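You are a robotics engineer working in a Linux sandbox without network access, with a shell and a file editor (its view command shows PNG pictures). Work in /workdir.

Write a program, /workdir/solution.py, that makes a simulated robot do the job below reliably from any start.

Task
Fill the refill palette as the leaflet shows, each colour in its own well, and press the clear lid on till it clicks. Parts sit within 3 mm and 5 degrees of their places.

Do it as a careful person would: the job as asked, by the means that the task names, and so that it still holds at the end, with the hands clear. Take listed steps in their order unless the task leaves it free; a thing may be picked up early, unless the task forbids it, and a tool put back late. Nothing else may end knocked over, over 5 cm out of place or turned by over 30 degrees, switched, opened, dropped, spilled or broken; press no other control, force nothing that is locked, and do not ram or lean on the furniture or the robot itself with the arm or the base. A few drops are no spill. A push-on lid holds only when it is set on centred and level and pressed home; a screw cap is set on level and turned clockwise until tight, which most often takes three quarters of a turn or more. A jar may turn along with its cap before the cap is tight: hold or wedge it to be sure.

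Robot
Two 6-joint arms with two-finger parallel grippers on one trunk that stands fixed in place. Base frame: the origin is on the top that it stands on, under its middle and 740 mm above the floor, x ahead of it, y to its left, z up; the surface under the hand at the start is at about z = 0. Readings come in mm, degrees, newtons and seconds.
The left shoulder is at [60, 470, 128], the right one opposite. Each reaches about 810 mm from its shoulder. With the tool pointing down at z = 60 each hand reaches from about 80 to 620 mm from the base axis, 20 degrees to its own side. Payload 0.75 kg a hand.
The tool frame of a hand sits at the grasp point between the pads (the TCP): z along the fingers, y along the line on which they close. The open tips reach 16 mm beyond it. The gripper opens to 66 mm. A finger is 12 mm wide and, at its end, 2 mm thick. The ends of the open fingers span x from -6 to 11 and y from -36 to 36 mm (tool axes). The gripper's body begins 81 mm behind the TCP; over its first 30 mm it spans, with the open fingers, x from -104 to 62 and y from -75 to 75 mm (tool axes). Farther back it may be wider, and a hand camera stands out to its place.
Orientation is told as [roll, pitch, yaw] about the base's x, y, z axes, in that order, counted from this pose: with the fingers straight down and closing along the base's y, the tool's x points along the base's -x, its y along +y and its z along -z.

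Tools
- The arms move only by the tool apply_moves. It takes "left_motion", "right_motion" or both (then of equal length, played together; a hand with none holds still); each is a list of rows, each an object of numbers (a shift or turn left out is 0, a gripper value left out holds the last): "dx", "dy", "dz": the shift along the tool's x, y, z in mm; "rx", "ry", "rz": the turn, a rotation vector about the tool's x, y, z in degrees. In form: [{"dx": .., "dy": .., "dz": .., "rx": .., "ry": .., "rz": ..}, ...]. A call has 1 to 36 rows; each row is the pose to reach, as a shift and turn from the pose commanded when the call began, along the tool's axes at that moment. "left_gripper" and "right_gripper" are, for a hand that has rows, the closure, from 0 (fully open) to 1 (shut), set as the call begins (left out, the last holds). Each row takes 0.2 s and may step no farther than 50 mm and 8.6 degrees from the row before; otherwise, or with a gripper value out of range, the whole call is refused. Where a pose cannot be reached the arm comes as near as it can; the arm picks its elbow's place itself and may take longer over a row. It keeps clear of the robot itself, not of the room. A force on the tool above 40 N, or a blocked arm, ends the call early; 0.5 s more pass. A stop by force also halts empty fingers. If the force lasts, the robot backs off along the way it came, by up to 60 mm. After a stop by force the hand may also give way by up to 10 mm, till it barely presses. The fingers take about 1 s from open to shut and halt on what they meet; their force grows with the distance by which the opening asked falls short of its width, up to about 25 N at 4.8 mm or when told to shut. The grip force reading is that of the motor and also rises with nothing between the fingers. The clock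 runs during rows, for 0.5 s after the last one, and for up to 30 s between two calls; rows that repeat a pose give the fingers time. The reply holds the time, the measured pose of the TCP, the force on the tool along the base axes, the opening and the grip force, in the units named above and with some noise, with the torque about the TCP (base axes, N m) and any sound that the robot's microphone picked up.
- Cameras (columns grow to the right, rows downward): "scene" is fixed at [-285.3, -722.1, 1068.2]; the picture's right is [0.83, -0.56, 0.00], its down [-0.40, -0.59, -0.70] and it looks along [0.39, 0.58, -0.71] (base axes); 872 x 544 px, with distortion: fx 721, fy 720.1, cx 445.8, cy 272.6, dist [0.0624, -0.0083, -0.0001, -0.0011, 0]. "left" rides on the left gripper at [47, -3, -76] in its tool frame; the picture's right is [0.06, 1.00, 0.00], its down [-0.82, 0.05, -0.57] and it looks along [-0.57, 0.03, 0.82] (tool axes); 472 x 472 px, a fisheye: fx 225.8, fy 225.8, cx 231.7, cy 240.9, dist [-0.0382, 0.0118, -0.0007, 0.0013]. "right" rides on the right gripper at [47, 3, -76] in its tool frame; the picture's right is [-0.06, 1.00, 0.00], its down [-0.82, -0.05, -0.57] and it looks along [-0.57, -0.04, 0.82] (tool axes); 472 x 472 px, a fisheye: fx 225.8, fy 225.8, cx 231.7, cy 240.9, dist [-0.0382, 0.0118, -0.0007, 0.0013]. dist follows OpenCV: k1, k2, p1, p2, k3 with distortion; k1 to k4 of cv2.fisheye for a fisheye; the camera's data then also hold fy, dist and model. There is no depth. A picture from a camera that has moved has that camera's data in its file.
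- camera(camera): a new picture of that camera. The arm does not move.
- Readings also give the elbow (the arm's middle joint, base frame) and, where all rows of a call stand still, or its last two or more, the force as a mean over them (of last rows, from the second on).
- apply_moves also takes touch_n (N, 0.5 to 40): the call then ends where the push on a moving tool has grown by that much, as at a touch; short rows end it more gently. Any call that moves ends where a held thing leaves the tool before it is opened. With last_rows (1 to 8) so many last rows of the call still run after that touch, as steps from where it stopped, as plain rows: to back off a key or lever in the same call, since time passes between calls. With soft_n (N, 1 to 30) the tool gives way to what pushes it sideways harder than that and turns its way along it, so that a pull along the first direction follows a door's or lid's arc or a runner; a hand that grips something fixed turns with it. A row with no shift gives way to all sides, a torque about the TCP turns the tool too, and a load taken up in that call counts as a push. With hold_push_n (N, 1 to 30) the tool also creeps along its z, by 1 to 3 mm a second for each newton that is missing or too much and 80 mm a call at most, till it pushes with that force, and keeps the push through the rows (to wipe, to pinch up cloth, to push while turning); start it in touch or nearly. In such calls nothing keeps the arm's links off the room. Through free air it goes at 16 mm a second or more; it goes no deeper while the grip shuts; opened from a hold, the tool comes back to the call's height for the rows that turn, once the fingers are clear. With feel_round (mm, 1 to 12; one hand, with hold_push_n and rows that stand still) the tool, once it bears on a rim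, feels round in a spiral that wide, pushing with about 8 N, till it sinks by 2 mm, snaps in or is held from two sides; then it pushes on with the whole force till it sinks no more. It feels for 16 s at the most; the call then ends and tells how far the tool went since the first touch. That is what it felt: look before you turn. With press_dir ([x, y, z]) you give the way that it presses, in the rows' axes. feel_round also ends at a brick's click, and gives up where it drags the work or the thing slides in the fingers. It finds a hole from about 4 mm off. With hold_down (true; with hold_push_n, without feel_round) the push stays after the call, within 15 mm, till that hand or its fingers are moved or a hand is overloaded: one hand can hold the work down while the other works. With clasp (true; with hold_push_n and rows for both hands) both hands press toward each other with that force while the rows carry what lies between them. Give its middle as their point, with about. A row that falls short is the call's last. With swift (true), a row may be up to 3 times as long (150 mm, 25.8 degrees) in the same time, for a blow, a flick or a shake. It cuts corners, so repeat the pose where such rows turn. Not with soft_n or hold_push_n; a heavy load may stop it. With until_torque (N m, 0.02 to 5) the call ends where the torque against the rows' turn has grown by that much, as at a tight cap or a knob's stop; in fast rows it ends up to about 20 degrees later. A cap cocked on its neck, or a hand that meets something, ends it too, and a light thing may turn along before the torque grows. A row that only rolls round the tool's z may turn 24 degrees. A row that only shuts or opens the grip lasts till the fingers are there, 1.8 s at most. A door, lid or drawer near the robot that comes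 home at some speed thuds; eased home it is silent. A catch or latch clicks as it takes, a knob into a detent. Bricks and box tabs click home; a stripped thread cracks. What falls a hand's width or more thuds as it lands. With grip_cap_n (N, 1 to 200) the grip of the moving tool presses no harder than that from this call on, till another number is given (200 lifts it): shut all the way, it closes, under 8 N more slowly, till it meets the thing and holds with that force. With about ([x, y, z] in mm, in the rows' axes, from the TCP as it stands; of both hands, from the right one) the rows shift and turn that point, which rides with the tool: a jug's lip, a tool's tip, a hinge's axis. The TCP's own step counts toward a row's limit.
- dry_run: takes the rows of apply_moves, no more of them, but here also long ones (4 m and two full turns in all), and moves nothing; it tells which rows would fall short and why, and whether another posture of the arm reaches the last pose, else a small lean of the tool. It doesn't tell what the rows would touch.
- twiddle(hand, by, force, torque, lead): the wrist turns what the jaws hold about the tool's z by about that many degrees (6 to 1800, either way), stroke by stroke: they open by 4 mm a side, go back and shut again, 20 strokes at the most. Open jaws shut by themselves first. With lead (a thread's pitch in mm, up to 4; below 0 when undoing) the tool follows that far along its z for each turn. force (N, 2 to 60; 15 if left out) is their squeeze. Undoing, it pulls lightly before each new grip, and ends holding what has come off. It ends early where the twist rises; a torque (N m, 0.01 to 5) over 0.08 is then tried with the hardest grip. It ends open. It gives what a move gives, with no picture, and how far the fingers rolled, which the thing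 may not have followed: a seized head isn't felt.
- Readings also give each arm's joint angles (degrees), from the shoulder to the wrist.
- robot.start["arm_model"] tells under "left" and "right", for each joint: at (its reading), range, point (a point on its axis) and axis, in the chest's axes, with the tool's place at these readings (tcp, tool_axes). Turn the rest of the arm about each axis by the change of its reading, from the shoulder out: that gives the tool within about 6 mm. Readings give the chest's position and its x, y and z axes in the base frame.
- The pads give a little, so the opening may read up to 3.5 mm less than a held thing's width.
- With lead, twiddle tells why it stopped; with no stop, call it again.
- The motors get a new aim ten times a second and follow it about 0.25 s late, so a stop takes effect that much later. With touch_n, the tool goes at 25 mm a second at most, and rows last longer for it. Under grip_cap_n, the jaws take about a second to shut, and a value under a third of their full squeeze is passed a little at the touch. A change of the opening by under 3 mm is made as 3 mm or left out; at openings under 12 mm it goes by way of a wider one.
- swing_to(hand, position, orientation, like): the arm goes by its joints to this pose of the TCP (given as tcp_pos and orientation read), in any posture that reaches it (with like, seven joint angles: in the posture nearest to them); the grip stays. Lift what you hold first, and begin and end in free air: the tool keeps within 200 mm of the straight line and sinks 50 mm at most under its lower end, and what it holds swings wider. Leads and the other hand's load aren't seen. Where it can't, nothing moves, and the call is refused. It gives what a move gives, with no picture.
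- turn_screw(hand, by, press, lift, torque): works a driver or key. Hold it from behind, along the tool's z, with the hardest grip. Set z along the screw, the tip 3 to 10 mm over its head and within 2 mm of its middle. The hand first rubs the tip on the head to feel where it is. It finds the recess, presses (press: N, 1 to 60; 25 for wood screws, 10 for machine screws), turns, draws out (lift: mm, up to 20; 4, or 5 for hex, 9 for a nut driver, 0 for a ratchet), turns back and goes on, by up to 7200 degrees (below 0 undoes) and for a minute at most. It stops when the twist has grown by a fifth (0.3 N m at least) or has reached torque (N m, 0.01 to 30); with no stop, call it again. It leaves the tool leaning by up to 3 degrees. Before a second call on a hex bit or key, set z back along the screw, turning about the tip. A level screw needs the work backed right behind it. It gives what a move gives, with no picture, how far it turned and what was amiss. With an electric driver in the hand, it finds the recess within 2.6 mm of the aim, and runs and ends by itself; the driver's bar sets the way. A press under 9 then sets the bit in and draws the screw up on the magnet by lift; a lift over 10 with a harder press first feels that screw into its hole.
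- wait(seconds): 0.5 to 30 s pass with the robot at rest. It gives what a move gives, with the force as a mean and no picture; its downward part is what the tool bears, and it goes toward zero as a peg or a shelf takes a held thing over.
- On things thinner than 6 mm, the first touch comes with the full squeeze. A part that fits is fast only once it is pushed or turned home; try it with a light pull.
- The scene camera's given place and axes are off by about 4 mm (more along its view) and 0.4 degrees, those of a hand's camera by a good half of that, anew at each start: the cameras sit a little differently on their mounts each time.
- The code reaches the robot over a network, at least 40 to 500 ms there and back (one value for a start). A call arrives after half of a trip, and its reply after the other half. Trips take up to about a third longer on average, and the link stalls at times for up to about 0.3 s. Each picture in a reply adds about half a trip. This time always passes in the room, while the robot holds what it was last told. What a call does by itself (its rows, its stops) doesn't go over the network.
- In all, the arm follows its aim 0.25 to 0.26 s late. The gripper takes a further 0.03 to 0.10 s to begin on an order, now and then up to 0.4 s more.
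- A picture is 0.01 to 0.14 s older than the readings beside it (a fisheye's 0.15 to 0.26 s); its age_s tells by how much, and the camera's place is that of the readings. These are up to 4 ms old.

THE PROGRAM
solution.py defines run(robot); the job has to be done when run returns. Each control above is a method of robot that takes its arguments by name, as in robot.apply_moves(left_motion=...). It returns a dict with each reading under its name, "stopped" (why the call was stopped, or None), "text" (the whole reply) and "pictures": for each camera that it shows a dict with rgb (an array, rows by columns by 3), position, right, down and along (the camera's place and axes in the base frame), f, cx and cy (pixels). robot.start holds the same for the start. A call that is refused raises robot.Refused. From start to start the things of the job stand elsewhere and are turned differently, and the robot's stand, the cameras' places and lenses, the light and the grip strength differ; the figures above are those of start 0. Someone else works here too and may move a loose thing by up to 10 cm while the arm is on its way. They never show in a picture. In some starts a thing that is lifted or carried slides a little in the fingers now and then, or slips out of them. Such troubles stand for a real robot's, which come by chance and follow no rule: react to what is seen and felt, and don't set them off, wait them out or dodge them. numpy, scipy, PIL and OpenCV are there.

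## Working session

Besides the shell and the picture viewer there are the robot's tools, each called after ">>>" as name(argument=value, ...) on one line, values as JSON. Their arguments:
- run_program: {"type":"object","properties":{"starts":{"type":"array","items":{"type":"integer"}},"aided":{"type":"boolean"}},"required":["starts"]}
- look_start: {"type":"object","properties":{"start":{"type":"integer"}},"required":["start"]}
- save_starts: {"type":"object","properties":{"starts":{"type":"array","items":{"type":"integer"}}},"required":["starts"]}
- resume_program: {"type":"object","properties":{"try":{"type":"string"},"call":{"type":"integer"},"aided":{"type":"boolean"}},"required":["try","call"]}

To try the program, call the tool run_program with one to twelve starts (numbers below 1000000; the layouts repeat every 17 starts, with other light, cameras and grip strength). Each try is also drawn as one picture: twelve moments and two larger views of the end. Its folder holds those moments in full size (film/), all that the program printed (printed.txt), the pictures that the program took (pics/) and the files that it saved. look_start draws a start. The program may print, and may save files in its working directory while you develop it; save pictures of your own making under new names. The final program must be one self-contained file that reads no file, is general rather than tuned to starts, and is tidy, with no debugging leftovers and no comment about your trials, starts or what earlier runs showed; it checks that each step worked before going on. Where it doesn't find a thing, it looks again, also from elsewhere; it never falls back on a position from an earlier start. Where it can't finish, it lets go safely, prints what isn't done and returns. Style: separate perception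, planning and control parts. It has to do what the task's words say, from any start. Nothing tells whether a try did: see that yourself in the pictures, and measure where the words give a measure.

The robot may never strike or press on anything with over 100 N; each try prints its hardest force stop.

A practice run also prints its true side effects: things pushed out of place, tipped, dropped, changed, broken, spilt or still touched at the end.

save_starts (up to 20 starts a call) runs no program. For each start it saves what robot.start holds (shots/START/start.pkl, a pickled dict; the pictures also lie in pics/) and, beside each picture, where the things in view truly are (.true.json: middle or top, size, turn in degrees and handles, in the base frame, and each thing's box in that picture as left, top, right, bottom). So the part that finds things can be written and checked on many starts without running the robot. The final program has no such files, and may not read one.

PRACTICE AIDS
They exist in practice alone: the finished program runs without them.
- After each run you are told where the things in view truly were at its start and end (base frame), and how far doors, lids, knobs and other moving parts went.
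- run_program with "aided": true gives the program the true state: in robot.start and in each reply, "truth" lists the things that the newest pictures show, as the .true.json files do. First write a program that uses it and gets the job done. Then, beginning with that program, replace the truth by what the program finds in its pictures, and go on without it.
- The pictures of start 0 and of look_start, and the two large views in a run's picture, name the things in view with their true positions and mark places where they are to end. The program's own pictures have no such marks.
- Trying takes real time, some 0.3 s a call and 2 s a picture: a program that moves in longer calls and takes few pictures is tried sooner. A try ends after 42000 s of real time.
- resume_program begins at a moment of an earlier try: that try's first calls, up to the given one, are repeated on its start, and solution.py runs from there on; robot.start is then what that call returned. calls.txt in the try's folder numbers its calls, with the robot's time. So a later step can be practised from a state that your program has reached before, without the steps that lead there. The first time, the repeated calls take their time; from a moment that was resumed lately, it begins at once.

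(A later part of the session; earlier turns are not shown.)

```bash
cd /workdir && cat dev/build.sh && wc -l src/* && python3 dev/sm.py 025_start0 -q | tail -80
```

```text
#!/bin/bash
# build.sh [extra files...]: practice build; build.sh final: the plain program
cd /workdir
if [ "$1" = final ]; then python3 - <<'P'
import glob
open('solution.py','w').write('\n\n\n'.join(open(f).read().strip('\n') for f in sorted(glob.glob('src/p*.py')))+'\n')
P
else for f in src/p*.py "$@" dev/wrap.py; do cat $f; echo; echo; done > solution.py; fi
python3 -c "import ast;ast.parse(open('solution.py').read())"; wc -l solution.py
  100 src/p0_geometry.py
  232 src/p1_shapes.py
  201 src/p2_views.py
  304 src/p3_finding.py
  113 src/p4_arm_model.py
  326 src/p5_planning.py
  196 src/p6_control.py
  436 src/p7_job.py
 1908 total
   5     0 survey pal (301.0 -0.5 0.0 y-5.9 t0.0) lid (319.0 -206.0 8.0 y91.9 t0.0) read 10 missing ['lip gloss']
  14     0 calibrate right off [-1.02 -0.32 -0.15  4.13 -0.57 -6.6 ] lift 0.1 n 4 pal (303.6 71.5 0.0 y-6.8 t0.0)
  24     0 calibrate left off [-1.12 -0.03 -0.07  3.04 -0.52  3.7 ] lift -0.1 n 4 pal (305.6 62.6 0.0 y-6.4 t0.0)
  24     0 put_in_place {'part': 'cream eyeshadow'}
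  50     0 check_seated off [-0.14  0.47  0.  ] yaw -19.8
  50     0 put_in_place {'part': 'gold eyeshadow'}
  74     0 check_seated off [-0.45  0.84  0.  ] yaw -20.2
  74     0 put_in_place {'part': 'brown eyeshadow'}
  99     0 check_seated off [-0.34  0.81  0.  ] yaw -10.2
  99     0 put_in_place {'part': 'teal eyeshadow'}
 126     0 check_seated off [0.35 0.21 0.  ] yaw -0.0
 126     0 put_in_place {'part': 'purple eyeshadow'}
 156     0 check_seated off [-0.16  0.83  0.  ] yaw -0.7
 156     0 put_in_place {'part': 'black eyeshadow'}
 185     0 check_seated off [ 0.51 -0.1   0.  ] yaw -39.7
 185     0 put_in_place {'part': 'pink blusher'}
 210     0 check_seated off [-0.3   0.46  0.  ] yaw 0.3
 210     0 put_in_place {'part': 'orange blusher'}
 234     0 check_seated off [0.01 0.44 0.  ] yaw -0.1
 234     0 put_in_place {'part': 'brush'}
 259     0 check_seated off [-0.53  0.6   0.  ] yaw -0.4
 259     0 put_in_place {'part': 'lip gloss'}
 301     0 check_seated off [0.38 0.53 0.  ] yaw -0.0
 305     0 put_in_place {'part': 'clear lid'}
 316   526 recover {}
 326     0 put_in_place {'part': 'clear lid'}
 347     0 recover {}
 363     0 put_in_place {'part': 'brush'}
 369     0 recover {}
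 370   651 put_in_place {'part': 'brush'}
 408   699 recover {}
 416   720 put_in_place {'part': 'brush'}
 462   786 recover {}
 469   805 put_in_place {'part': 'brush'}
 500   852 recover {}
 507   872 put_in_place {'part': 'brush'}
 560     0 recover {}
 561   954 put_in_place {'part': 'brush'}
 596     0 check_seated off [0.96 0.45 0.  ] yaw -0.2
 598     0 put_in_place {'part': 'clear lid'}
 630  1062 press click True (302.9 70.9 49.5 y84.5 t14.2) calls 5
 632  1065 recover {}
```

```bash
cd /workdir && cat src/p0* src/p1* src/p2*
```

```text
"""Fill the refill palette as its leaflet shows and press the clear lid on.

Parts: geometry and the shapes of the things, perception, planning, control, and the job itself.
Lengths are in mm and angles in degrees; poses are 4 x 4 matrices.
"""
import copy
from dataclasses import dataclass

import cv2
import numpy as np
from scipy.optimize import least_squares, linear_sum_assignment
from scipy.spatial.transform import Rotation

# ======================================================================================
# Geometry
# ======================================================================================

TOOL_DOWN = np.diag([-1.0, 1.0, -1.0])


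def pose(position=(0.0, 0.0, 0.0), rotation=np.eye(3)):
    matrix = np.eye(4)
    matrix[:3, :3] = rotation
    matrix[:3, 3] = position
    return matrix


def turn(rotvec):
    return cv2.Rodrigues(np.radians(np.asarray(rotvec, float)))[0]


def turn_vector(rotation):
    return Rotation.from_matrix(rotation).as_rotvec(degrees=True)


def from_vector(v):
    return pose(v[:3], turn(v[3:]))


def to_vector(matrix):
    return np.r_[matrix[:3, 3], turn_vector(matrix[:3, :3])]


def invert(matrix):
    return pose(-matrix[:3, :3].T @ matrix[:3, 3], matrix[:3, :3].T)


def apply(matrix, points):
    return np.asarray(points, float) @ matrix[:3, :3].T + matrix[:3, 3]


def flat_pose(x, y, z=0.0, yaw=0.0):
    return pose((x, y, z), turn((0.0, 0.0, yaw)))


def down_pose(x, y, z, yaw):
    """Tool pose with the fingers straight down."""
    return pose((x, y, z), turn((0.0, 0.0, yaw)) @ TOOL_DOWN)


def raised(matrix, height):
    return pose((0.0, 0.0, height)) @ matrix


def levelled(matrix, z):
    return flat_pose(*matrix[:2, 3], z, yaw_of(matrix))


def yaw_of(matrix):
    return float(np.degrees(np.arctan2(-matrix[0, 1], matrix[1, 1])))


def tilt_of(matrix):
    return float(np.degrees(np.arccos(min(1.0, abs(matrix[2, 2])))))


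def wrap(angle, period=360.0):
    return (angle + period / 2) % period - period / 2


def unit(vectors):
    return vectors / (np.linalg.norm(vectors, axis=-1, keepdims=True) + 1e-12)


def pose_change(after, before):
    """Shift of the origin and turn, both along the base axes."""
    return np.r_[after[:3, 3] - before[:3, 3], turn_vector(after[:3, :3] @ before[:3, :3].T)]


def is_near(first, second, distance, angle):
    """Whether two poses agree, but for their height."""
    change = pose_change(first, second)
    return np.hypot(*change[:2]) < distance and np.linalg.norm(change[3:]) < angle


def nearest_rotation(columns):
    u, _, vt = np.linalg.svd(np.array(columns, float).T)
    return u @ vt


# ======================================================================================
# Shapes of the things. A thing's frame lies in the middle of its underside, x along its length.
# ======================================================================================

GAMMA = 2.2
HUE_GAMMA = 1.2
GREY = (0.85, 1.0, 1.3)    # colours are given as shares of the table's red, green and blue


@dataclass(frozen=True)
class Shape:
    half: tuple        # half length and half width
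    height: float
    period: float      # turn after which it looks the same; 0 if it is round
    face: tuple        # half length and half width of the coloured top
    face_depth: float  # how far the colour reaches down the long sides
    grip_width: float
    grip_depth: float  # how far the fingertips reach down it
    seat_depth: float  # how far it sinks below the palette's top


@dataclass(frozen=True)
class Well:
    shape: Shape
    x: float
    y: float


@dataclass(frozen=True)
class Mark:
    """How an edge shows, going outward: as a step or a thin line towards a colour, or as the end of a face."""
    style: str
    cue: tuple
    least: float
    gamma: float = GAMMA   # the power of the picture's values that blur mixes evenly
    beyond: float = 0.0    # how far outside a face's outline it lies


@dataclass(frozen=True)
class Kind:
    name: str
    shape: Shape
    colours: tuple     # several where it shines
    mark: Mark         # of its top's outline


WELL_RIM = Mark("step", (0.33, 0.33, 0.33), 0.012)
INSERT_SIDE = Mark("step", (1.0, 0.0, 0.0), 0.02)
BASE_SIDE = Mark("step", (-0.6, 0.0, 1.0), 0.012)
FINGER_SIDE = Mark("step", (0.33, 0.33, 0.33), 0.04)
LID_WALL = Mark("step", (-0.33, -0.33, -0.33), 0.008)
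GOLD_LINE = Mark("line", (0.8, 0.0, -1.0), 0.008)
GOLD_BAND = Mark("step", (-0.3, 1.0, -0.7), 0.015, HUE_GAMMA)
PAPER_END = Mark("step", (0.0, 0.0, -1.0), 0.03)
PRINT_END = Mark("step", (0.0, 0.0, 1.0), 0.1)
METAL_RIM_END = Mark("step", (0.2, 0.0, -1.0), 0.025, beyond=0.65)
FACE_END = Mark("face", (), 0.03)


def coloured(name, shape, *colours):
    """A refill whose rim may be of any brightness, so that its outline is taken where its colour fades to grey."""
    own, grey = np.power(colours[0], HUE_GAMMA), unit(np.power(GREY, HUE_GAMMA))
    chroma = own - (own @ grey) * grey
    return Kind(name, shape, colours, Mark("step", tuple(-unit(chroma)), 0.04 * np.linalg.norm(chroma), HUE_GAMMA))


ROUND_PAN = Shape((13.0, 13.0), 13.0, 0.0, (12.0, 12.0), 0.5, 26.0, 7.0, 6.0)
SQUARE_PAN = Shape((16.0, 16.0), 13.0, 90.0, (15.0, 15.0), 0.5, 32.0, 7.0, 6.0)
BRUSH = Shape((48.0, 6.0), 12.0, 180.0, (24.7, 5.7), 12.0, 12.0, 6.5, 4.0)
GLOSS = Shape((27.0, 6.0), 12.0, 180.0, (17.75, 5.9), 12.0, 12.0, 6.5, 4.0)
LID = Shape((89.0, 62.0), 39.0, 180.0, (11.0, 11.0), 10.0, 22.5, 16.0, 6.0)

REFILLS = (
    Kind("cream eyeshadow", ROUND_PAN, ((1.15, 1.22, 1.33),), METAL_RIM_END),
    Kind("black eyeshadow", ROUND_PAN, ((0.255, 0.28, 0.36),), FACE_END),
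    coloured("gold eyeshadow", ROUND_PAN, (1.0, 0.86, 0.37)),
    coloured("brown eyeshadow", ROUND_PAN, (0.55, 0.385, 0.34)),
    coloured("teal eyeshadow", ROUND_PAN, (0.21, 0.71, 0.9)),
    coloured("purple eyeshadow", ROUND_PAN, (0.55, 0.36, 1.05)),
    coloured("blue eyeshadow", ROUND_PAN, (0.3, 0.53, 1.37)),
    coloured("green eyeshadow", ROUND_PAN, (0.48, 0.88, 0.45)),
    coloured("pink blusher", SQUARE_PAN, (1.21, 0.68, 1.17)),
    coloured("orange blusher", SQUARE_PAN, (1.2, 0.78, 0.5)),
    Kind("brush", BRUSH, ((1.1, 0.9, 1.18), (1.16, 1.1, 1.38)), FACE_END),
    coloured("lip gloss", GLOSS, (0.88, 0.22, 0.34), (0.7, 0.1, 0.18), (0.95, 0.42, 0.56), (1.05, 0.65, 0.84),
             (1.1, 0.88, 1.12), (1.18, 1.12, 1.42)),
)
CLEAR_LID = Kind("clear lid", LID, tuple((k, 0.94 * k, 0.65 * k) for k in 0.75 * 1.2 ** np.arange(10)), GOLD_LINE)

PALETTE_HALF = (90.0, 63.0)
INSERT_HALF = (85.0, 58.0)
LEDGE_HEIGHT = 8.0
PALETTE_HEIGHT = 14.0
WELL_PLAY = 1.5
WELLS = ([Well(ROUND_PAN, x, y) for y in (36.0, -7.0) for x in (-65.0, -25.0, 15.0)]
         + [Well(SQUARE_PAN, 59.0, 36.0), Well(SQUARE_PAN, 59.0, -7.0),
            Well(BRUSH, -31.0, -44.0), Well(GLOSS, 52.0, -44.0)])
LID_WELL = Well(LID, 0.0, 0.0)
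LID_INSIDE_HALF = (86.0, 59.0)
LID_LINE_HEIGHT = 3.0
LID_DEPTH = 17.0           # without its knob
LID_REST = 8.0             # height at which it lies on its tray
TRAY_FLOOR = 4.0

# The leaflet's frame lies in the middle of its lower edge, with y up the page and z towards the reader.
LEAFLET_HALF = (210.0, 152.5)
LEAFLET_SLOPE = 60.0
DIAGRAM_CENTRE = (134.0, 64.7, 0.0)     # of the view from above
DIAGRAM_SCALE = 0.688

FULL_OPENING = 66.0
FINGERTIP = np.array([3.0, 0.0, 17.4])
# Seen from the hand's camera, with y counted outward from the finger's inner face.
FINGER_SILHOUETTE = np.array([[14.04, 13.48, -10.0], [8.35, 2.38, 17.37], [7.5, 0.0, 17.37],
                              [-1.25, 0.0, 17.37], [-14.9, 3.78, -20.0]])
FINGER_COVER = np.array([[10.0, -0.7, 18.3], [-2.5, -0.7, 18.3], [-26.0, 4.5, -45.0], [-26.0, 4.5, -70.0],
                         [-10.0, 70.0, -70.0], [19.0, 70.0, -35.0], [19.0, 25.0, -25.0], [15.5, 13.0, -10.0]])


@dataclass
class Edges:
    """Points on edges that run anticlockwise round a face."""
    points: np.ndarray
    tangents: np.ndarray
    mark: Mark

    def only(self, keep):
        return Edges(self.points[keep], self.tangents[keep], self.mark)

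    def moved(self, placed):
        return Edges(apply(placed, self.points), self.tangents @ placed[:3, :3].T, self.mark)

    def facing(self, eye):
        """How far the eye is outside each edge."""
        return np.sum((eye - self.points) * np.cross(self.tangents, (0.0, 0.0, 1.0)), axis=1)

    def dropped(self, eye, depth):
        """The silhouette of a block: where a side is in view, its lower edge bounds it."""
        points = self.points.copy()
        points[self.facing(eye) > 0, 2] -= depth
        return Edges(points, self.tangents, self.mark)


def box_corners(centre, half):
    return np.array(centre) + np.array([[-1, -1, 0], [1, -1, 0], [1, 1, 0], [-1, 1, 0]]) * (*half, 0.0)


def outline(shape):
    """Corners of a box a little larger than the thing."""
    return np.vstack([box_corners((0.0, 0.0, z), np.add(shape.half, 1.5)) for z in (0.0, shape.height)])


def nearest_alike(placed, other, shape):
    """The pose, turned so that the thing looks the same and lies most nearly like the other pose."""
    off = wrap(yaw_of(other) - yaw_of(placed))
    return placed @ flat_pose(0.0, 0.0, 0.0, off - wrap(off, shape.period) if shape.period else off)


def line_edges(first, last, mark, spacing, margin):
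    length = np.linalg.norm(last - first)
    along = np.linspace(margin, length - margin, max(2, int((length - 2 * margin) / spacing) + 1))
    tangents = np.tile((last - first) / length, (len(along), 1))
    return Edges(first + tangents * along[:, None], tangents, mark)


def box_edges(centre, half, mark, spacing, margin):
    """The four sides of a rectangle, beginning with a short one."""
    corners = box_corners(centre, half)
    return [line_edges(corners[i - 1], corners[i], mark, spacing, margin) for i in range(4)]


def circle_edges(centre, radius, mark, count):
    angles = (np.arange(count) + 0.5) * 2 * np.pi / count
    outward = np.stack([np.cos(angles), np.sin(angles), np.zeros(count)], axis=1)
    return [Edges(np.array(centre) + radius * outward, np.cross((0.0, 0.0, 1.0), outward), mark)]


def face_edges(eye, kind, spacing=1.5):
    shape = kind.shape
    centre, half = (0.0, 0.0, shape.height), np.add(shape.face, kind.mark.beyond)
    if not shape.period:
        rim, = circle_edges(centre, half[0], kind.mark, int(6 * shape.face[0] / spacing))
        return [rim.dropped(eye, shape.face_depth)]
    end_mark = kind.mark if shape is SQUARE_PAN else GOLD_BAND
    ends = box_edges(centre, half, end_mark, spacing * half[1] / half[0], 1.5)[::2]
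    sides = box_edges(centre, half, kind.mark, spacing, 1.5)[1::2]
    return ends + [side.dropped(eye, shape.face_depth) for side in sides]


def well_edges(well):
    centre, half = (well.x, well.y, PALETTE_HEIGHT), np.add(well.shape.half, WELL_PLAY)
    if not well.shape.period:
        return circle_edges(centre, half[0], WELL_RIM, 24)
    return box_edges(centre, half, WELL_RIM, 4.0, 3.0)


def insert_edges(eye):
    sides = box_edges((0.0, 0.0, PALETTE_HEIGHT), INSERT_HALF, INSERT_SIDE, 4.0, 4.0)
    return [side.dropped(eye, PALETTE_HEIGHT - LEDGE_HEIGHT) for side in sides]


def palette_edges(eye, empty_wells, seated):
    """The palette's outline, its empty wells, and the (kind, pose) of the parts in the others."""
    edges = insert_edges(eye)
    for side in box_edges((0.0, 0.0, LEDGE_HEIGHT), PALETTE_HALF, BASE_SIDE, 4.0, 4.0):
        hidden_width = -side.facing(eye)[0] * (PALETTE_HEIGHT - LEDGE_HEIGHT) / max(eye[2] - PALETTE_HEIGHT, 1.0)
        if hidden_width < PALETTE_HALF[0] - INSERT_HALF[0] - 1.5:
            edges.append(side.dropped(eye, LEDGE_HEIGHT))
    for well in empty_wells:
        edges += well_edges(well)
    for kind, placed in seated:
        edges += [side.moved(placed) for side in face_edges(apply(invert(placed), eye), kind, 4.0)]
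    return edges


def lid_edges():
    return (box_edges((0.0, 0.0, LID_LINE_HEIGHT), LID.half, GOLD_LINE, 3.0, 4.0)
            + box_edges((0.0, 0.0, 0.0), LID_INSIDE_HALF, LID_WALL, 3.0, 4.0))


def leaflet_edges(margin=0.0):
    return box_edges((0.0, LEAFLET_HALF[1], 0.0), np.add(LEAFLET_HALF, margin), PAPER_END, 15.0, 15.0 + margin)


def finger_edges(opening):
    corners = FINGER_SILHOUETTE + (0.0, opening / 2, 0.0)
    mirrored = corners * (1, -1, 1)
    lines = []
    for first, last, spacing, margin in ((0, 1, 1.9, 4.5), (2, 3, 0.85, 1.3), (3, 4, 2.1, 6.0)):
        lines.append(line_edges(corners[first], corners[last], FINGER_SIDE, spacing, margin))
        lines.append(line_edges(mirrored[last], mirrored[first], FINGER_SIDE, spacing, margin))
    return lines
# ======================================================================================
# Perception: pictures and the fitting of edges
# ======================================================================================

FISHEYE_FIELD = 1.06                    # radius of the lit circle over the focal length
WOOD_TINT = np.array([0.17, 0.28])      # log(red / green) and log(green / blue) of the table, roughly
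BARE_TABLE = ((30.0, 400.0), (-450.0, 450.0))


class Lens:
    def __init__(self, picture):
        self.focal = np.array([picture["f"], picture["fy"]])
        self.centre = np.array([picture["cx"], picture["cy"]])
        self.k = np.array(picture["dist"])
        self.fisheye = picture["model"] == "fisheye"
        self.size = picture["rgb"].shape[:2]

    def project(self, points):
        k = self.k
        if self.fisheye:
            radius = np.hypot(points[..., 0], points[..., 1]) + 1e-12
            angle = np.arctan2(radius, points[..., 2])
            a2 = angle * angle
            scale = angle * (1 + a2 * (k[0] + a2 * (k[1] + a2 * (k[2] + a2 * k[3])))) / radius
            return points[..., :2] * scale[..., None] * self.focal + self.centre
        depth = np.maximum(points[..., 2], 1e-3)
        x, y = np.clip(points[..., 0] / depth, -1.2, 1.2), np.clip(points[..., 1] / depth, -1.2, 1.2)
        r2 = x * x + y * y
        scale = 1 + r2 * (k[0] + r2 * (k[1] + r2 * k[4]))
        return np.stack([x * scale + 2 * k[2] * x * y + k[3] * (r2 + 2 * x * x),
                         y * scale + k[2] * (r2 + 2 * y * y) + 2 * k[3] * x * y], axis=-1) * self.focal + self.centre

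    def free_pixels(self, mount=None, opening=0.0):
        """Pixels that show the room, not the lens's rim or the hand that carries the camera."""
        free = np.zeros(self.size, np.uint8)
        free[2:-2, 2:-2] = 1
        if self.fisheye:
            rows, columns = np.indices(self.size)
            radius = np.hypot(columns - self.centre[0], rows - self.centre[1])
            free[(radius > FISHEYE_FIELD * self.focal[0]) | (rows > self.centre[1] + 0.7 * self.focal[1])] = 0
        if mount is not None:
            corners = FINGER_COVER + (0.0, opening / 2, 0.0)
            rim = np.linspace(corners, np.roll(corners, -1, axis=0), 8, axis=1).reshape(-1, 3)
            for side in (-1, 1):
                pixels = self.project(apply(invert(mount), rim * (1, side, 1)))
                cv2.fillPoly(free, [np.round(pixels).astype(np.int32)], 0)
        return free


def told_place(picture):
    return pose(picture["position"], nearest_rotation([picture["right"], picture["down"], picture["along"]]))


def grid(x_range, y_range, z, step):
    x, y = np.meshgrid(np.arange(*x_range, step), np.arange(*y_range, step))
    return np.stack([x, y, np.full_like(x, z)], axis=-1)


def look_up(image, pixels, interpolation=cv2.INTER_LINEAR):
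    flat = pixels.reshape(len(pixels), -1, 2).astype(np.float32)
    return cv2.remap(image, flat, None, interpolation).reshape(pixels.shape[:-1] + image.shape[2:])


def tint_of(colours):
    logs = np.log(np.maximum(colours, 1e-3))
    return logs[..., :2] - logs[..., 1:]


class View:
    """A picture with the camera's place. Its colours are scaled so that the table is (1, 1, 1).

    tables collects the table's colour from each picture of one camera; their median is used.
    """

    def __init__(self, picture, place, tables, mount=None, opening=0.0):
        self.lens = Lens(picture)
        self.place = place
        self.eye = place[:3, 3]
        self.free = self.lens.free_pixels(mount, opening)
        self.image = cv2.GaussianBlur(picture["rgb"].astype(np.float32) ** GAMMA, (0, 0), 0.6) ** (1 / GAMMA)
        tables.append(self._table_colour())
        self.image /= np.median(tables, axis=0)
        self.brightest = 255.0 / np.median(tables, axis=0)

    def _table_colour(self):
        colours, seen = self.colours(grid(*BARE_TABLE, 0.0, 4.0))
        colours = colours[seen]
        if len(colours) < 100:
            colours = self.image[self.free > 0][::20]
        colours = colours[colours.mean(axis=1) >= 0.6 * np.percentile(colours.mean(axis=1), 90)]
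        tints, tint = tint_of(colours), WOOD_TINT
        for width in (0.12, 0.08, 0.05, 0.04):
            weights = np.exp(-0.5 * np.sum((tints - tint) ** 2, axis=1) / width ** 2) + 1e-9
            tint = weights @ tints / weights.sum()
        level = np.percentile(colours[weights >= 0.3 * weights.max(), 1], 70)
        return max(level, 1.0) * np.exp([tint[0], 0.0, -tint[1]]).astype(np.float32)

    def project(self, points):
        return self.lens.project(apply(invert(self.place), points))

    def shows(self, pixels):
        return look_up(self.free, pixels, cv2.INTER_NEAREST) > 0

    def colours(self, points):
        pixels = self.project(points)
        return look_up(self.image, pixels), self.shows(pixels)

    def without(self, outline):
        """The same view, blind to whatever lies within these points."""
        view = copy.copy(self)
        view.free = self.free.copy()
        hull = cv2.convexHull(np.round(self.project(outline)).astype(np.int32))
        cv2.fillPoly(view.free, [hull], 0)
        return view


@dataclass
class Fit:
    pose: np.ndarray
    count: int          # number of edge points that lie on an edge of the picture
    whole: float        # their share of all the edge points
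    support: float      # their share of those in view
    shares: list        # the same for each of the edges
    doubt: np.ndarray   # standard deviation of the shifts and turns along the thing's own axes


def contrast(profiles, mark):
    """How strongly the mark shows along each profile, but for six samples at either end."""
    if mark.style == "face":
        distance = np.linalg.norm(profiles - profiles[:, :3].mean(axis=1, keepdims=True), axis=-1)
        first_change = np.clip(1.3 - distance[:, :-12] / (distance[:, 12:] + 1e-3), 0.0, 1.0)
        return (distance[:, 8:-4] - distance[:, 4:-8]) * first_change
    signal = profiles @ np.array(mark.cue, np.float32)
    if mark.style == "line":
        return signal[:, 6:-6] - np.maximum(signal[:, :-12], signal[:, 12:])
    return signal[:, 8:-4] - signal[:, 4:-8]


def find_edges(view, edges, reach):
    """Search across each edge point. Gives the pixels found, the directions, and which are in view and found."""
    pixels = view.project(edges.points)
    along = unit(view.project(edges.points + 0.1 * edges.tangents) - pixels)
    across = np.stack([-along[:, 1], along[:, 0]], axis=1)
    step = 0.25
    offsets = np.arange(-reach - 7 * step, reach + 7.5 * step, step)
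    line = pixels[:, None] + across[:, None] * offsets[None, :, None]
    profiles = sum(look_up(view.image, line + side * along[:, None]) for side in (-1, 0, 1)) / 3
    offsets, rows = offsets[6:-6], np.arange(len(pixels))
    seen = contrast(profiles, edges.mark)
    peak = np.argmax(seen * (1 - 0.4 * (offsets / reach) ** 2), axis=1).clip(1, len(offsets) - 2)
    strong = seen[rows, peak] > edges.mark.least
    light = contrast(profiles ** edges.mark.gamma, edges.mark)
    for _ in range(4):
        peak = (peak + np.argmax([light[rows, peak + i] for i in (-1, 0, 1)], axis=0) - 1).clip(1, len(offsets) - 2)
    before, top, after = (light[rows, peak + i] for i in (-1, 0, 1))
    offset = offsets[peak] + step * np.clip(0.5 * (before - after) / np.minimum(before - 2 * top + after, -1e-9), -1, 1)
    found = pixels + across * offset[:, None]
    in_view = view.shows(pixels)
    return found, across, in_view, in_view & view.shows(found) & strong & (np.abs(offset) < reach)


def fit_edges(view, edges_for, guess, spread, reaches, expected=None):
    """Move a thing from the guessed pose till its edges lie on those of the picture.

    edges_for gives the edges as seen from an eye in the thing's frame; spread is the standard deviation
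    of its pose about the expected one; reaches are the search widths, in pixels, of the rounds.
    """
    expected = guess if expected is None else expected
    state, weight = to_vector(invert(expected) @ guess), 1 / np.asarray(spread, float) ** 2
    for reach in reaches:
        placed = expected @ from_vector(state)
        model = edges_for(apply(invert(placed), view.eye))
        points = np.vstack([edges.points for edges in model])
        searches = [find_edges(view, edges.moved(placed), reach) for edges in model]
        found, across, in_view, good = (np.concatenate(column) for column in zip(*searches))

        def misses(v):
            return np.sum((view.project(apply(expected @ from_vector(v), points)) - found) * across, axis=1)

        tolerance = max(0.4, reach / 4)
        slope = np.stack([misses(state + d) - misses(state) for d in 0.01 * np.eye(6)], axis=1) / 0.01
        for _ in range(6):
            miss = misses(state)
            trust = good / (1 + (miss / tolerance) ** 2) / (2 * tolerance) ** 2
            information = slope.T @ (slope * trust[:, None]) + np.diag(weight)
            state = state - np.linalg.solve(information, slope.T @ (trust * miss) + weight * state)
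    met = good & (np.abs(misses(state)) < 0.7)
    owner = np.repeat(np.arange(len(model)), [len(edges.points) for edges in model])
    shares = np.bincount(owner, met) / np.maximum(np.bincount(owner, in_view), 1)
    return Fit(expected @ from_vector(state), int(met.sum()), met.mean(), met.sum() / max(in_view.sum(), 1), list(shares),
               np.sqrt(np.diag(np.linalg.inv(information))))


def find_mount(picture, told_mount, opening):
    """The camera's true place on the hand, from the fingers in its picture; None if they don't show well."""
    view = View(picture, told_place(picture), [])
    at_camera = pose(told_mount[:3, 3])
    model = [edges.moved(invert(at_camera)) for edges in finger_edges(opening)]
    guess = view.place @ invert(told_mount) @ at_camera
    fit = fit_edges(view, lambda eye: model, guess, (2.5, 2.5, 3.0, 0.4, 0.4, 0.4), (14, 10, 6, 3, 2, 2))
    return at_camera @ invert(fit.pose) @ view.place if fit.support > 0.7 else None
```

```bash
cd /workdir && cat src/p3* src/p4*
```

```text
# ======================================================================================
# Perception: finding and measuring the things
# ======================================================================================

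# Standard deviations of a pose (shifts, then turns) before a picture is fitted.
ANYHOW = (30.0, 30.0, 15.0, 5.0, 5.0, 10.0)
ON_TABLE = (15.0, 15.0, 3.0, 0.5, 0.5, 10.0)
LYING = (6.0, 6.0, 6.0, 0.5, 0.5, 8.0)
ASKEW = (4.0, 4.0, 8.0, 5.0, 5.0, 8.0)
IN_HAND = (2.0, 2.0, 6.0, 1.0, 1.0, 2.0)
AT_REST = (5.0, 5.0, 1.0, 0.2, 0.2, 3.0)
SLIDE = np.array([0.6, 0.6, 3.0])            # of a part in the fingers, sideways and down

FAINT, PLAIN, VERY_PLAIN = 0.1, 0.23, 0.36   # how well a part's colour and outline show together

WOOD = ((1.0, 1.0, 1.0),)
PRINT_HAZE = np.array([0.19, 0.21, 0.23])    # what the leaflet's drawing of the lid adds to the colours
PRINT_STRENGTH = 0.56


@dataclass
class Place:
    """Where a part is looked for."""
    floor: float        # about the height of its underside
    allows: object      # a test of a pose
    least: float = 0.0  # how plainly it must show
    level: bool = True


def about(centre, radius):
    return (centre[0] - radius, centre[0] + radius), (centre[1] - radius, centre[1] + radius)


def stencil(half, yaw, step, margin=0.0, is_round=False):
    """A thing's footprint, grown by the margin, as a kernel for a map with this step."""
    reach = int(np.ceil((np.hypot(*half) + 12.0) / step))
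    x, y = np.meshgrid(*[np.arange(-reach, reach + 1) * step] * 2)
    along, across = np.abs(np.stack([x, y], axis=-1) @ turn((0.0, 0.0, yaw))[:2, :2]).transpose(2, 0, 1)
    outside = np.hypot(x, y) - half[0] if is_round else np.maximum(along - half[0], across - half[1])
    return np.clip((margin - outside) / step + 0.5, 0.0, 1.0).astype(np.float32)


def covered_mean(values, seen, kernel):
    """Mean of the values in view under the kernel, and the share of it that is in view."""
    kernel = kernel / kernel.sum()
    share = cv2.filter2D(seen, -1, kernel, borderType=cv2.BORDER_CONSTANT)
    return cv2.filter2D(values * seen, -1, kernel, borderType=cv2.BORDER_CONSTANT) / np.maximum(share, 1e-3), share


def best_matches(like, seen, points, half, yaws, border, count, is_round=False):
    """Places where a footprint is like the thing and its border is not: (score, x, y, yaw), best first."""
    step = points[0, 1, 0] - points[0, 0, 0]
    like, seen = like.astype(np.float32), seen.astype(np.float32)
    scores = []
    for yaw in yaws:
        inside, inside_share = covered_mean(like, seen, stencil(half, yaw, step, -1.0, is_round))
        ring = stencil(half, yaw, step, border, is_round) - stencil(half, yaw, step, 1.0, is_round)
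        around, around_share = covered_mean(like, seen, ring)
        scores.append((inside - around) * np.clip(np.minimum(inside_share, around_share) / 0.5, 0.0, 1.0) ** 2)
    best, best_yaw = np.max(scores, axis=0), np.argmax(scores, axis=0)
    matches = []
    for _ in range(count):
        index = np.unravel_index(np.argmax(best), best.shape)
        if best[index] <= 0:
            break
        matches.append((float(best[index]), points[index][0], points[index][1], yaws[best_yaw[index]]))
        best[np.linalg.norm(points - points[index], axis=-1) < max(min(half), 12.0)] = 0.0
    return matches


def likeness(view, colours, references, shade=0.55):
    """From 0 to 1, how like one of the references each colour is; shade counts less than glare."""
    def features(values):
        level = values.mean(axis=-1, keepdims=True)
        return tint_of(values + 0.01 + 0.05 * level), np.log(level[..., 0] + 0.05)

    tint, level = features(colours)
    scores = []
    for reference in references:
        own_tint, own_level = features(np.minimum(reference, view.brightest))
        tint_miss = np.linalg.norm(tint - own_tint, axis=-1) / (0.045 + 0.2 * np.linalg.norm(own_tint))
        level_miss = (level - own_level) / np.where(level < own_level, shade, 0.2)
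        scores.append(np.exp(-0.5 * (tint_miss ** 2 + level_miss ** 2)))
    return np.max(scores, axis=0)


def bare_table(view, area):
    """Points of the table, and how far each is from anything that isn't bare wood in this view."""
    step = 3.0
    points = grid(*area, 0.0, step)
    colours, seen = view.colours(points)
    bare = cv2.medianBlur(np.uint8(seen & (likeness(view, colours, WOOD, shade=1.0) > 0.1)), 3)
    return points, step * cv2.distanceTransform(np.pad(bare, 1), cv2.DIST_L2, 3)[1:-1, 1:-1]


def track_palette(view, guess, contents, spread):
    return fit_edges(view, lambda eye: palette_edges(eye, *contents), guess, spread, (5, 3, 2, 2), levelled(guess, 0.0))


def home_in_on_palette(view, guess, contents, spread):
    """Fits of the palette, either way round, from a rough guess."""
    rough = fit_edges(view, insert_edges, guess, spread, (20, 14, 9, 6, 4)).pose
    return [track_palette(view, rough @ flat_pose(0.0, 0.0, 0.0, half_turn), contents, spread) for half_turn in (0, 180)]


def best_palette(fits):
    return max((fit for fit in fits if fit.support > 0.52 and fit.count > 70), key=lambda fit: fit.count, default=None)


def search_palette(view, area, contents, spread):
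    """The palette anywhere in the area; None if nothing there fits. An end of it may be hidden."""
    points = grid(*area, PALETTE_HEIGHT - 3.0, 3.0)
    colours, seen = view.colours(points)
    darkness = np.clip((0.6 - colours[..., 0]) / 0.25, 0.0, 1.0)
    guesses = [flat_pose(x, y, 0.0, yaw) @ pose((along, 0.0, 0.0))
               for score, x, y, yaw in best_matches(darkness, seen, points, INSERT_HALF, np.arange(0, 180, 4), 11.0, 2)
               for along in (0.0, -30.0, 30.0) if score > 0.15]
    return best_palette(fit for guess in guesses for fit in home_in_on_palette(view, guess, contents, spread))


def follow_palette(view, last, contents):
    """The palette where it last lay, or else nearby; None if it doesn't show."""
    fits = [track_palette(view, last, contents, AT_REST)]
    if fits[0].support < 0.65:
        spread = np.maximum(AT_REST, (15.0, 15.0, 0.0, 0.0, 0.0, 8.0))
        found = search_palette(view, about(last[:3, 3], 230.0), contents, spread)
        fits += home_in_on_palette(view, last, contents, spread) + ([] if found is None else [found])
    return best_palette(fits)


def face_colours(view, shape, placed):
    x, y = np.meshgrid(*(np.linspace(-0.55, 0.55, 7) * half for half in shape.face))
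    colours, seen = view.colours(apply(placed, np.stack([x, y, np.full_like(x, shape.height)], axis=-1)))
    return colours[seen]


def track_part(view, kind, guess, spread, reaches=(6, 4, 3, 2, 2)):
    """The part near the guessed pose; None unless its outline, and a refill's colour, show there."""
    if kind.shape is LID:
        fit = fit_edges(view, lambda eye: lid_edges(), guess, spread, reaches)
        return fit if fit.support > 0.35 and fit.count > 80 else None
    fit = fit_edges(view, lambda eye: face_edges(eye, kind), guess, spread, reaches)
    colours = face_colours(view, kind.shape, fit.pose)
    if len(colours) < 10 or likeness(view, colours, kind.colours, shade=1.5).mean() < 0.25:
        return None
    return fit if fit.support > 0.45 and fit.count >= 12 else None


def standing_out(colours):
    """From 0 to 1, how much each colour of a map differs from the usual one around it."""
    usual = cv2.medianBlur(np.uint8(np.clip(100 * colours, 0, 255)), 37) / 100
    return np.clip(np.linalg.norm(colours - usual, axis=-1) / (0.25 * np.linalg.norm(usual, axis=-1) + 0.02), 0.0, 1.0)


def part_matches(view, kind, area, floor, count):
    """Places where the part's top, or the lid's knob, might lie by its colour: (score, pose), best first."""
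    shape = kind.shape
    points = grid(*area, floor + shape.height - shape.face_depth / 3, 1.5)
    colours, seen = view.colours(points)
    like = likeness(view, colours, kind.colours) * (standing_out(colours) if shape is LID else 1.0)
    is_round = shape in (ROUND_PAN, LID)
    yaws = np.zeros(1) if is_round else np.arange(0.0, shape.period, 10.0)
    matches = best_matches(like, seen, points, shape.face, yaws, 7.0, count, is_round)
    return [(score, flat_pose(x, y, floor, yaw)) for score, x, y, yaw in matches if score > 0.12]


def lid_about_knob(view, placed):
    """The pose turned so that most of the lid's rim shows."""
    def showing(turned):
        return sum(find_edges(view, edges.moved(turned), 2.5)[3].sum() for edges in lid_edges())

    return max((placed @ flat_pose(0.0, 0.0, 0.0, yaw) for yaw in range(0, 180, 2)), key=showing)


def shows_whole(shape, fit):
    """Whether a long thing's ends show, so that the fit can't have slid along it."""
    if shape is LID:
        return fit.count > 130 and np.sort(np.maximum(fit.shares[:4], fit.shares[4:]))[1] > 0.4
    return shape.period != 180.0 or min(fit.shares[:2]) > 0.25


def search_part(view, kind, area, place):
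    """The part wherever it shows most plainly in the area; None if it doesn't show."""
    best, least = None, place.least
    reaches = (2, 2) if not view.lens.fisheye else (5, 4, 3, 2, 2) if place.level else (12, 9, 6, 4, 3, 2, 2)
    for score, guess in part_matches(view, kind, area, place.floor, 8):
        if score > least and place.allows(guess):
            guess = lid_about_knob(view, guess) if kind.shape is LID else guess
            fit = track_part(view, kind, guess, LYING if place.level else ASKEW, reaches)
            if fit is not None and shows_whole(kind.shape, fit) and score * fit.whole > least:
                least, best = score * fit.whole, fit
    return best


def at_height(view, shape, placed, z):
    """The pose, slid along the line of sight to this height."""
    ray = apply(placed, (0.0, 0.0, LID_LINE_HEIGHT if shape is LID else shape.height)) - view.eye
    return pose(ray * (z - placed[2, 3]) / ray[2]) @ placed


def track_held(view, kind, expected):
    """The part in the fingers, which may have slid down in them; None if it doesn't show."""
    fits = (track_part(view, kind, raised(expected, -slide), IN_HAND, (6, 4, 2, 2))
            for slide in np.arange(0.0, kind.shape.grip_depth, 3.5))
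    best = max((fit for fit in fits if fit is not None and shows_whole(kind.shape, fit)),
               key=lambda fit: fit.count, default=None)
    nearby = Place(expected[2, 3], lambda guess: is_near(guess, expected, 25.0, 360.0))
    return best or search_part(view, kind, about(expected[:3, 3], 45.0), nearby)


def height_after_slide(view, shape, seen, expected):
    """Only the lid is large enough to show its distance. A refill is put where it has had to slide the least."""
    if shape is LID:
        return seen[2, 3]
    level = at_height(view, shape, seen, expected[2, 3])
    shift = pose_change(level, expected)[:3] / SLIDE
    rate = pose_change(at_height(view, shape, level, level[2, 3] + 1.0), level)[:3] / SLIDE
    return expected[2, 3] - shift @ rate / (rate @ rate)


def stands_on_wood(view, shape, placed):
    around = box_edges((0.0, 0.0, 0.0), np.add(shape.half, 7.0), None, 3.0, 0.0)
    colours, seen = view.colours(apply(placed, np.vstack([side.points for side in around])))
    return np.sum(seen & (likeness(view, colours, WOOD, shade=1.5) > 0.1)) > 0.4 * seen.sum()


def crossing(sights, shape):
    """Where the part stands, from the (eye, pose) of two views: where their lines of sight to its top meet."""
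    eyes = np.array([eye for eye, _ in sights])
    rays = unit(np.array([apply(placed, (0.0, 0.0, shape.height)) for _, placed in sights]) - eyes)
    across = np.eye(3) - rays[:, :, None] * rays[:, None, :]
    top = np.linalg.solve(across.sum(axis=0), np.einsum("nij,nj->i", across, eyes))
    rotation = sights[-1][1][:3, :3]
    return pose(top - rotation[:, 2] * shape.height, rotation)


def lid_pose(seen):
    return levelled(seen, seen[2, 3]) if tilt_of(seen) < 2.5 else seen


def likely_pose(view, shape, seen, floor):
    """Where the part lies, from one view. A refill is too small to show its distance, so it is put on the floor."""
    if shape is LID:
        return lid_pose(seen)
    floor = 0.0 if stands_on_wood(view, shape, seen) else floor
    return levelled(at_height(view, shape, seen, floor), floor)


def resting_pose(view, shape, seen, first_eye, first, floor_known):
    """Where the part lies, from this view and the likely pose in a first one."""
    if shape is LID:
        return lid_pose(seen)
    floor = first[2, 3]
    rise = crossing([(first_eye, first), (view.eye, seen)], shape)[2, 3] - floor
    height = max(0.0, floor + (rise / 4 if floor_known and rise < 7.5 else rise))
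    return levelled(at_height(view, shape, seen, height), height)


def shows_at(view, kind, placed):
    fit = track_part(view, kind, placed, LYING)
    return fit is not None and is_near(at_height(view, kind.shape, fit.pose, placed[2, 3]), placed, 2.5, 5.0)


def search_leaflet(view, area):
    """The leaflet with its lower edge anywhere in the area, facing the robot; None if it doesn't show."""
    step = 10.0
    feet = grid(*area, 0.0, step).reshape(-1, 1, 3)
    inside, outside = (np.vstack([side.points[::2] for side in leaflet_edges(margin)]) for margin in (-step, step))
    best_score, best = 0.0, None
    for yaw in range(-126, -53, 3):
        facing = pose(rotation=turn((0.0, 0.0, yaw)) @ turn((LEAFLET_SLOPE, 0.0, 0.0)))
        (paper, seen), (beyond, seen_too) = (view.colours(feet + apply(facing, ring)) for ring in (inside, outside))
        scores = np.sum(np.clip(paper[..., 2] - beyond[..., 2], -0.2, 0.2) * seen * seen_too, axis=1)
        if scores.max() > best_score:
            best_score, best = scores.max(), pose(feet[np.argmax(scores), 0]) @ facing
    if best is None:
        return None
    fit = fit_edges(view, lambda eye: leaflet_edges(), best, (10.0, 5.0, 10.0, 1.0, 3.0, 1.0), (10, 7, 4, 3, 2))
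    return fit if fit.support > 0.45 and fit.count > 20 else None


def read_leaflet(view, leaflet):
    """Which refill the view from above shows in each well; None if it isn't clear."""
    frame = box_edges((0.0, 0.0, 0.0), np.multiply(PALETTE_HALF, DIAGRAM_SCALE), PRINT_END, 4.0, 4.0)
    fit = fit_edges(view, lambda eye: frame, leaflet @ pose(DIAGRAM_CENTRE), (6.0, 6.0, 6.0, 1.0, 1.0, 2.0), (9, 6, 4, 2))
    margin = box_edges((0.0, 0.0, 0.0), np.multiply(PALETTE_HALF, DIAGRAM_SCALE) + 6.0, None, 4.0, 0.0)
    paper, seen = view.colours(apply(fit.pose, np.vstack([side.points for side in margin])))
    if fit.support < 0.6 or seen.mean() < 0.6:
        return None
    light = np.median(paper[seen].mean(axis=1))
    misses = np.full((len(WELLS), len(REFILLS)), 9.0)
    for row, well in enumerate(WELLS):
        spots = grid(*about((well.x, well.y), 0.5 * well.shape.face[1]), 0.0, 1.0)
        colours, seen = view.colours(apply(fit.pose, spots * DIAGRAM_SCALE))
        if seen.mean() < 0.4:
            return None
        printed = np.median(colours[seen], axis=0) / light
        for column, kind in enumerate(REFILLS):
            if kind.shape is well.shape:
                misses[row, column] = np.linalg.norm(printed - PRINT_HAZE - PRINT_STRENGTH * np.array(kind.colours[0]))
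    rows, columns = linear_sum_assignment(misses)
    if misses[rows, columns].max() > 0.22 or np.any(columns != misses.argmin(axis=1)):
        return None
    return [REFILLS[column] for column in columns]
# ======================================================================================
# Planning: the arm's kinematics
# ======================================================================================

DRIVEN_JOINTS = [0, 1, 3, 4, 5, 6]
SWIVEL, SHOULDER, ELBOW, FOREARM, WRIST, ROLL = range(6)
EASY_POSTURE = np.array([0.0, 20.0, 50.0, 0.0, 110.0, 0.0])


class Chain:
    """One arm as its joint readings describe it."""

    def __init__(self, start, hand):
        model = start["arm_model"][hand]
        chest = pose(start["chest position"], nearest_rotation(start["chest axes"]))
        self.zero = np.array(model["at"])[DRIVEN_JOINTS]
        self.limits = np.array(model["range"])[DRIVEN_JOINTS]
        self.axes = unit(np.array(model["axis"])[DRIVEN_JOINTS]) @ chest[:3, :3].T
        self.points = apply(chest, np.array(model["point"])[DRIVEN_JOINTS])
        self.tool = chest @ pose(model["tcp"], nearest_rotation(model["tool_axes"]))
        self.yaw_rates = np.round(self.jacobian(EASY_POSTURE)[5])
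        self.length = np.linalg.norm(np.diff(self.points[[SHOULDER, ELBOW, WRIST]], axis=0), axis=1).sum()
        self.wrist = apply(invert(self.tool), self.points[WRIST])

    def _links(self, joints):
        frames = [np.eye(4)]
        for axis, point, angle in zip(self.axes, self.points, joints - self.zero):
            rotation = turn(axis * angle)
            frames.append(frames[-1] @ pose(point - rotation @ point, rotation))
        return np.array(frames[1:])

    def forward(self, joints):
        return self._links(joints)[-1] @ self.tool

    def pivots(self, joints):
        """The axes of the joints and a point on each."""
        links = self._links(joints)
        return (np.einsum("nij,nj->ni", links[:, :3, :3], self.axes),
                np.einsum("nij,nj->ni", links[:, :3, :3], self.points) + links[:, :3, 3])

    def jacobian(self, joints, point=None):
        """Shift of a point of the tool (the TCP if none is given) and turn, for a degree of each joint."""
        axes, points = self.pivots(joints)
        point = self.forward(joints)[:3, 3] if point is None else point
        return np.vstack([np.radians(np.cross(axes, point - points)).T, axes.T])

    def bearing(self, point):
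        return float(np.degrees(np.arctan2(point[1] - self.points[SWIVEL, 1], point[0] - self.points[SWIVEL, 0])))

    def _posture_towards(self, goal):
        joints = EASY_POSTURE.copy()
        swivel = self.bearing(goal[:3, 3]) - self.bearing(self.forward(joints)[:3, 3])
        joints[SWIVEL] = wrap(swivel) * self.yaw_rates[SWIVEL]
        joints[ROLL] = wrap(yaw_of(goal) - yaw_of(self.forward(joints))) * self.yaw_rates[ROLL]
        return joints

    def inverse(self, goal, near=None):
        joints = self._posture_towards(goal) if near is None else np.array(near, float)
        for _ in range(30):
            step = np.linalg.lstsq(self.jacobian(joints), pose_change(goal, self.forward(joints)), rcond=1e-6)[0]
            joints += step / max(1.0, np.abs(step).max() / 25.0)
            if np.abs(step).max() < 1e-3:
                break
        return joints

    def room(self, goal):
        """How far this pose is from a joint's limit (degrees) or the arm's full stretch (mm); below 0 if beyond."""
        slack = self.length - np.linalg.norm(apply(goal, self.wrist) - self.points[SHOULDER])
        if slack < 0:
            return slack
        joints = self.inverse(goal)
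        if np.abs(pose_change(goal, self.forward(joints))).max() > 0.1:
            return -1.0
        return min(slack, np.min([joints - self.limits[:, 0], self.limits[:, 1] - joints]))


class Calibration:
    """Where the hand truly is: the offsets of the joint readings, fitted to views of the palette."""
    SPREAD = np.array([3.0, 0.5, 0.5, 3.0, 2.0, 4.0, 2.0])      # of the six offsets and the lift
    NOISE = np.array([0.3, 0.3, 0.3, 0.1, 0.1, 0.1])
    ANCHOR_DOUBT = np.array([8.0, 8.0, 1.5])

    def __init__(self, chain):
        self.chain = chain
        self.offsets, self.lift = np.zeros(6), 0.0
        self.sightings = []

    def tool(self, joints):
        return raised(self.chain.forward(joints + self.offsets), self.lift)

    def joints(self, goal, near=None):
        seed = None if near is None else near + self.offsets
        return self.chain.inverse(raised(goal, -self.lift), seed) - self.offsets

    def add(self, joints, fit, anchor):
        """Take in a view of the palette, which the other cameras put at the anchor. Gives the palette's pose."""
        in_tool = invert(self.tool(joints)) @ fit.pose
        self.sightings.append((joints, in_tool, np.hypot(fit.doubt, self.NOISE)))
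        start = np.r_[self.offsets, self.lift]
        best = least_squares(self._misses, start, args=(anchor,), loss="cauchy", f_scale=2.0, x_scale=self.SPREAD).x
        self.offsets, self.lift = best[:6], best[6]
        return levelled(self.tool(joints) @ in_tool, 0.0)

    def _misses(self, values, anchor):
        """The palette lies flat on the table in every view, and in most it lies where it lay in the last."""
        misses, last = [values / self.SPREAD], anchor
        for index, (joints, in_tool, doubt) in enumerate(self.sightings):
            palette = raised(self.chain.forward(joints + values[:6]), values[6]) @ in_tool
            flat = levelled(palette, 0.0)
            misses.append((to_vector(invert(flat) @ palette) / doubt)[2:5])
            misses.append(to_vector(invert(last) @ flat)[[0, 1, 5]] / (doubt[[0, 1, 5]] if index else self.ANCHOR_DOUBT))
            last = flat
        return np.concatenate(misses)
```

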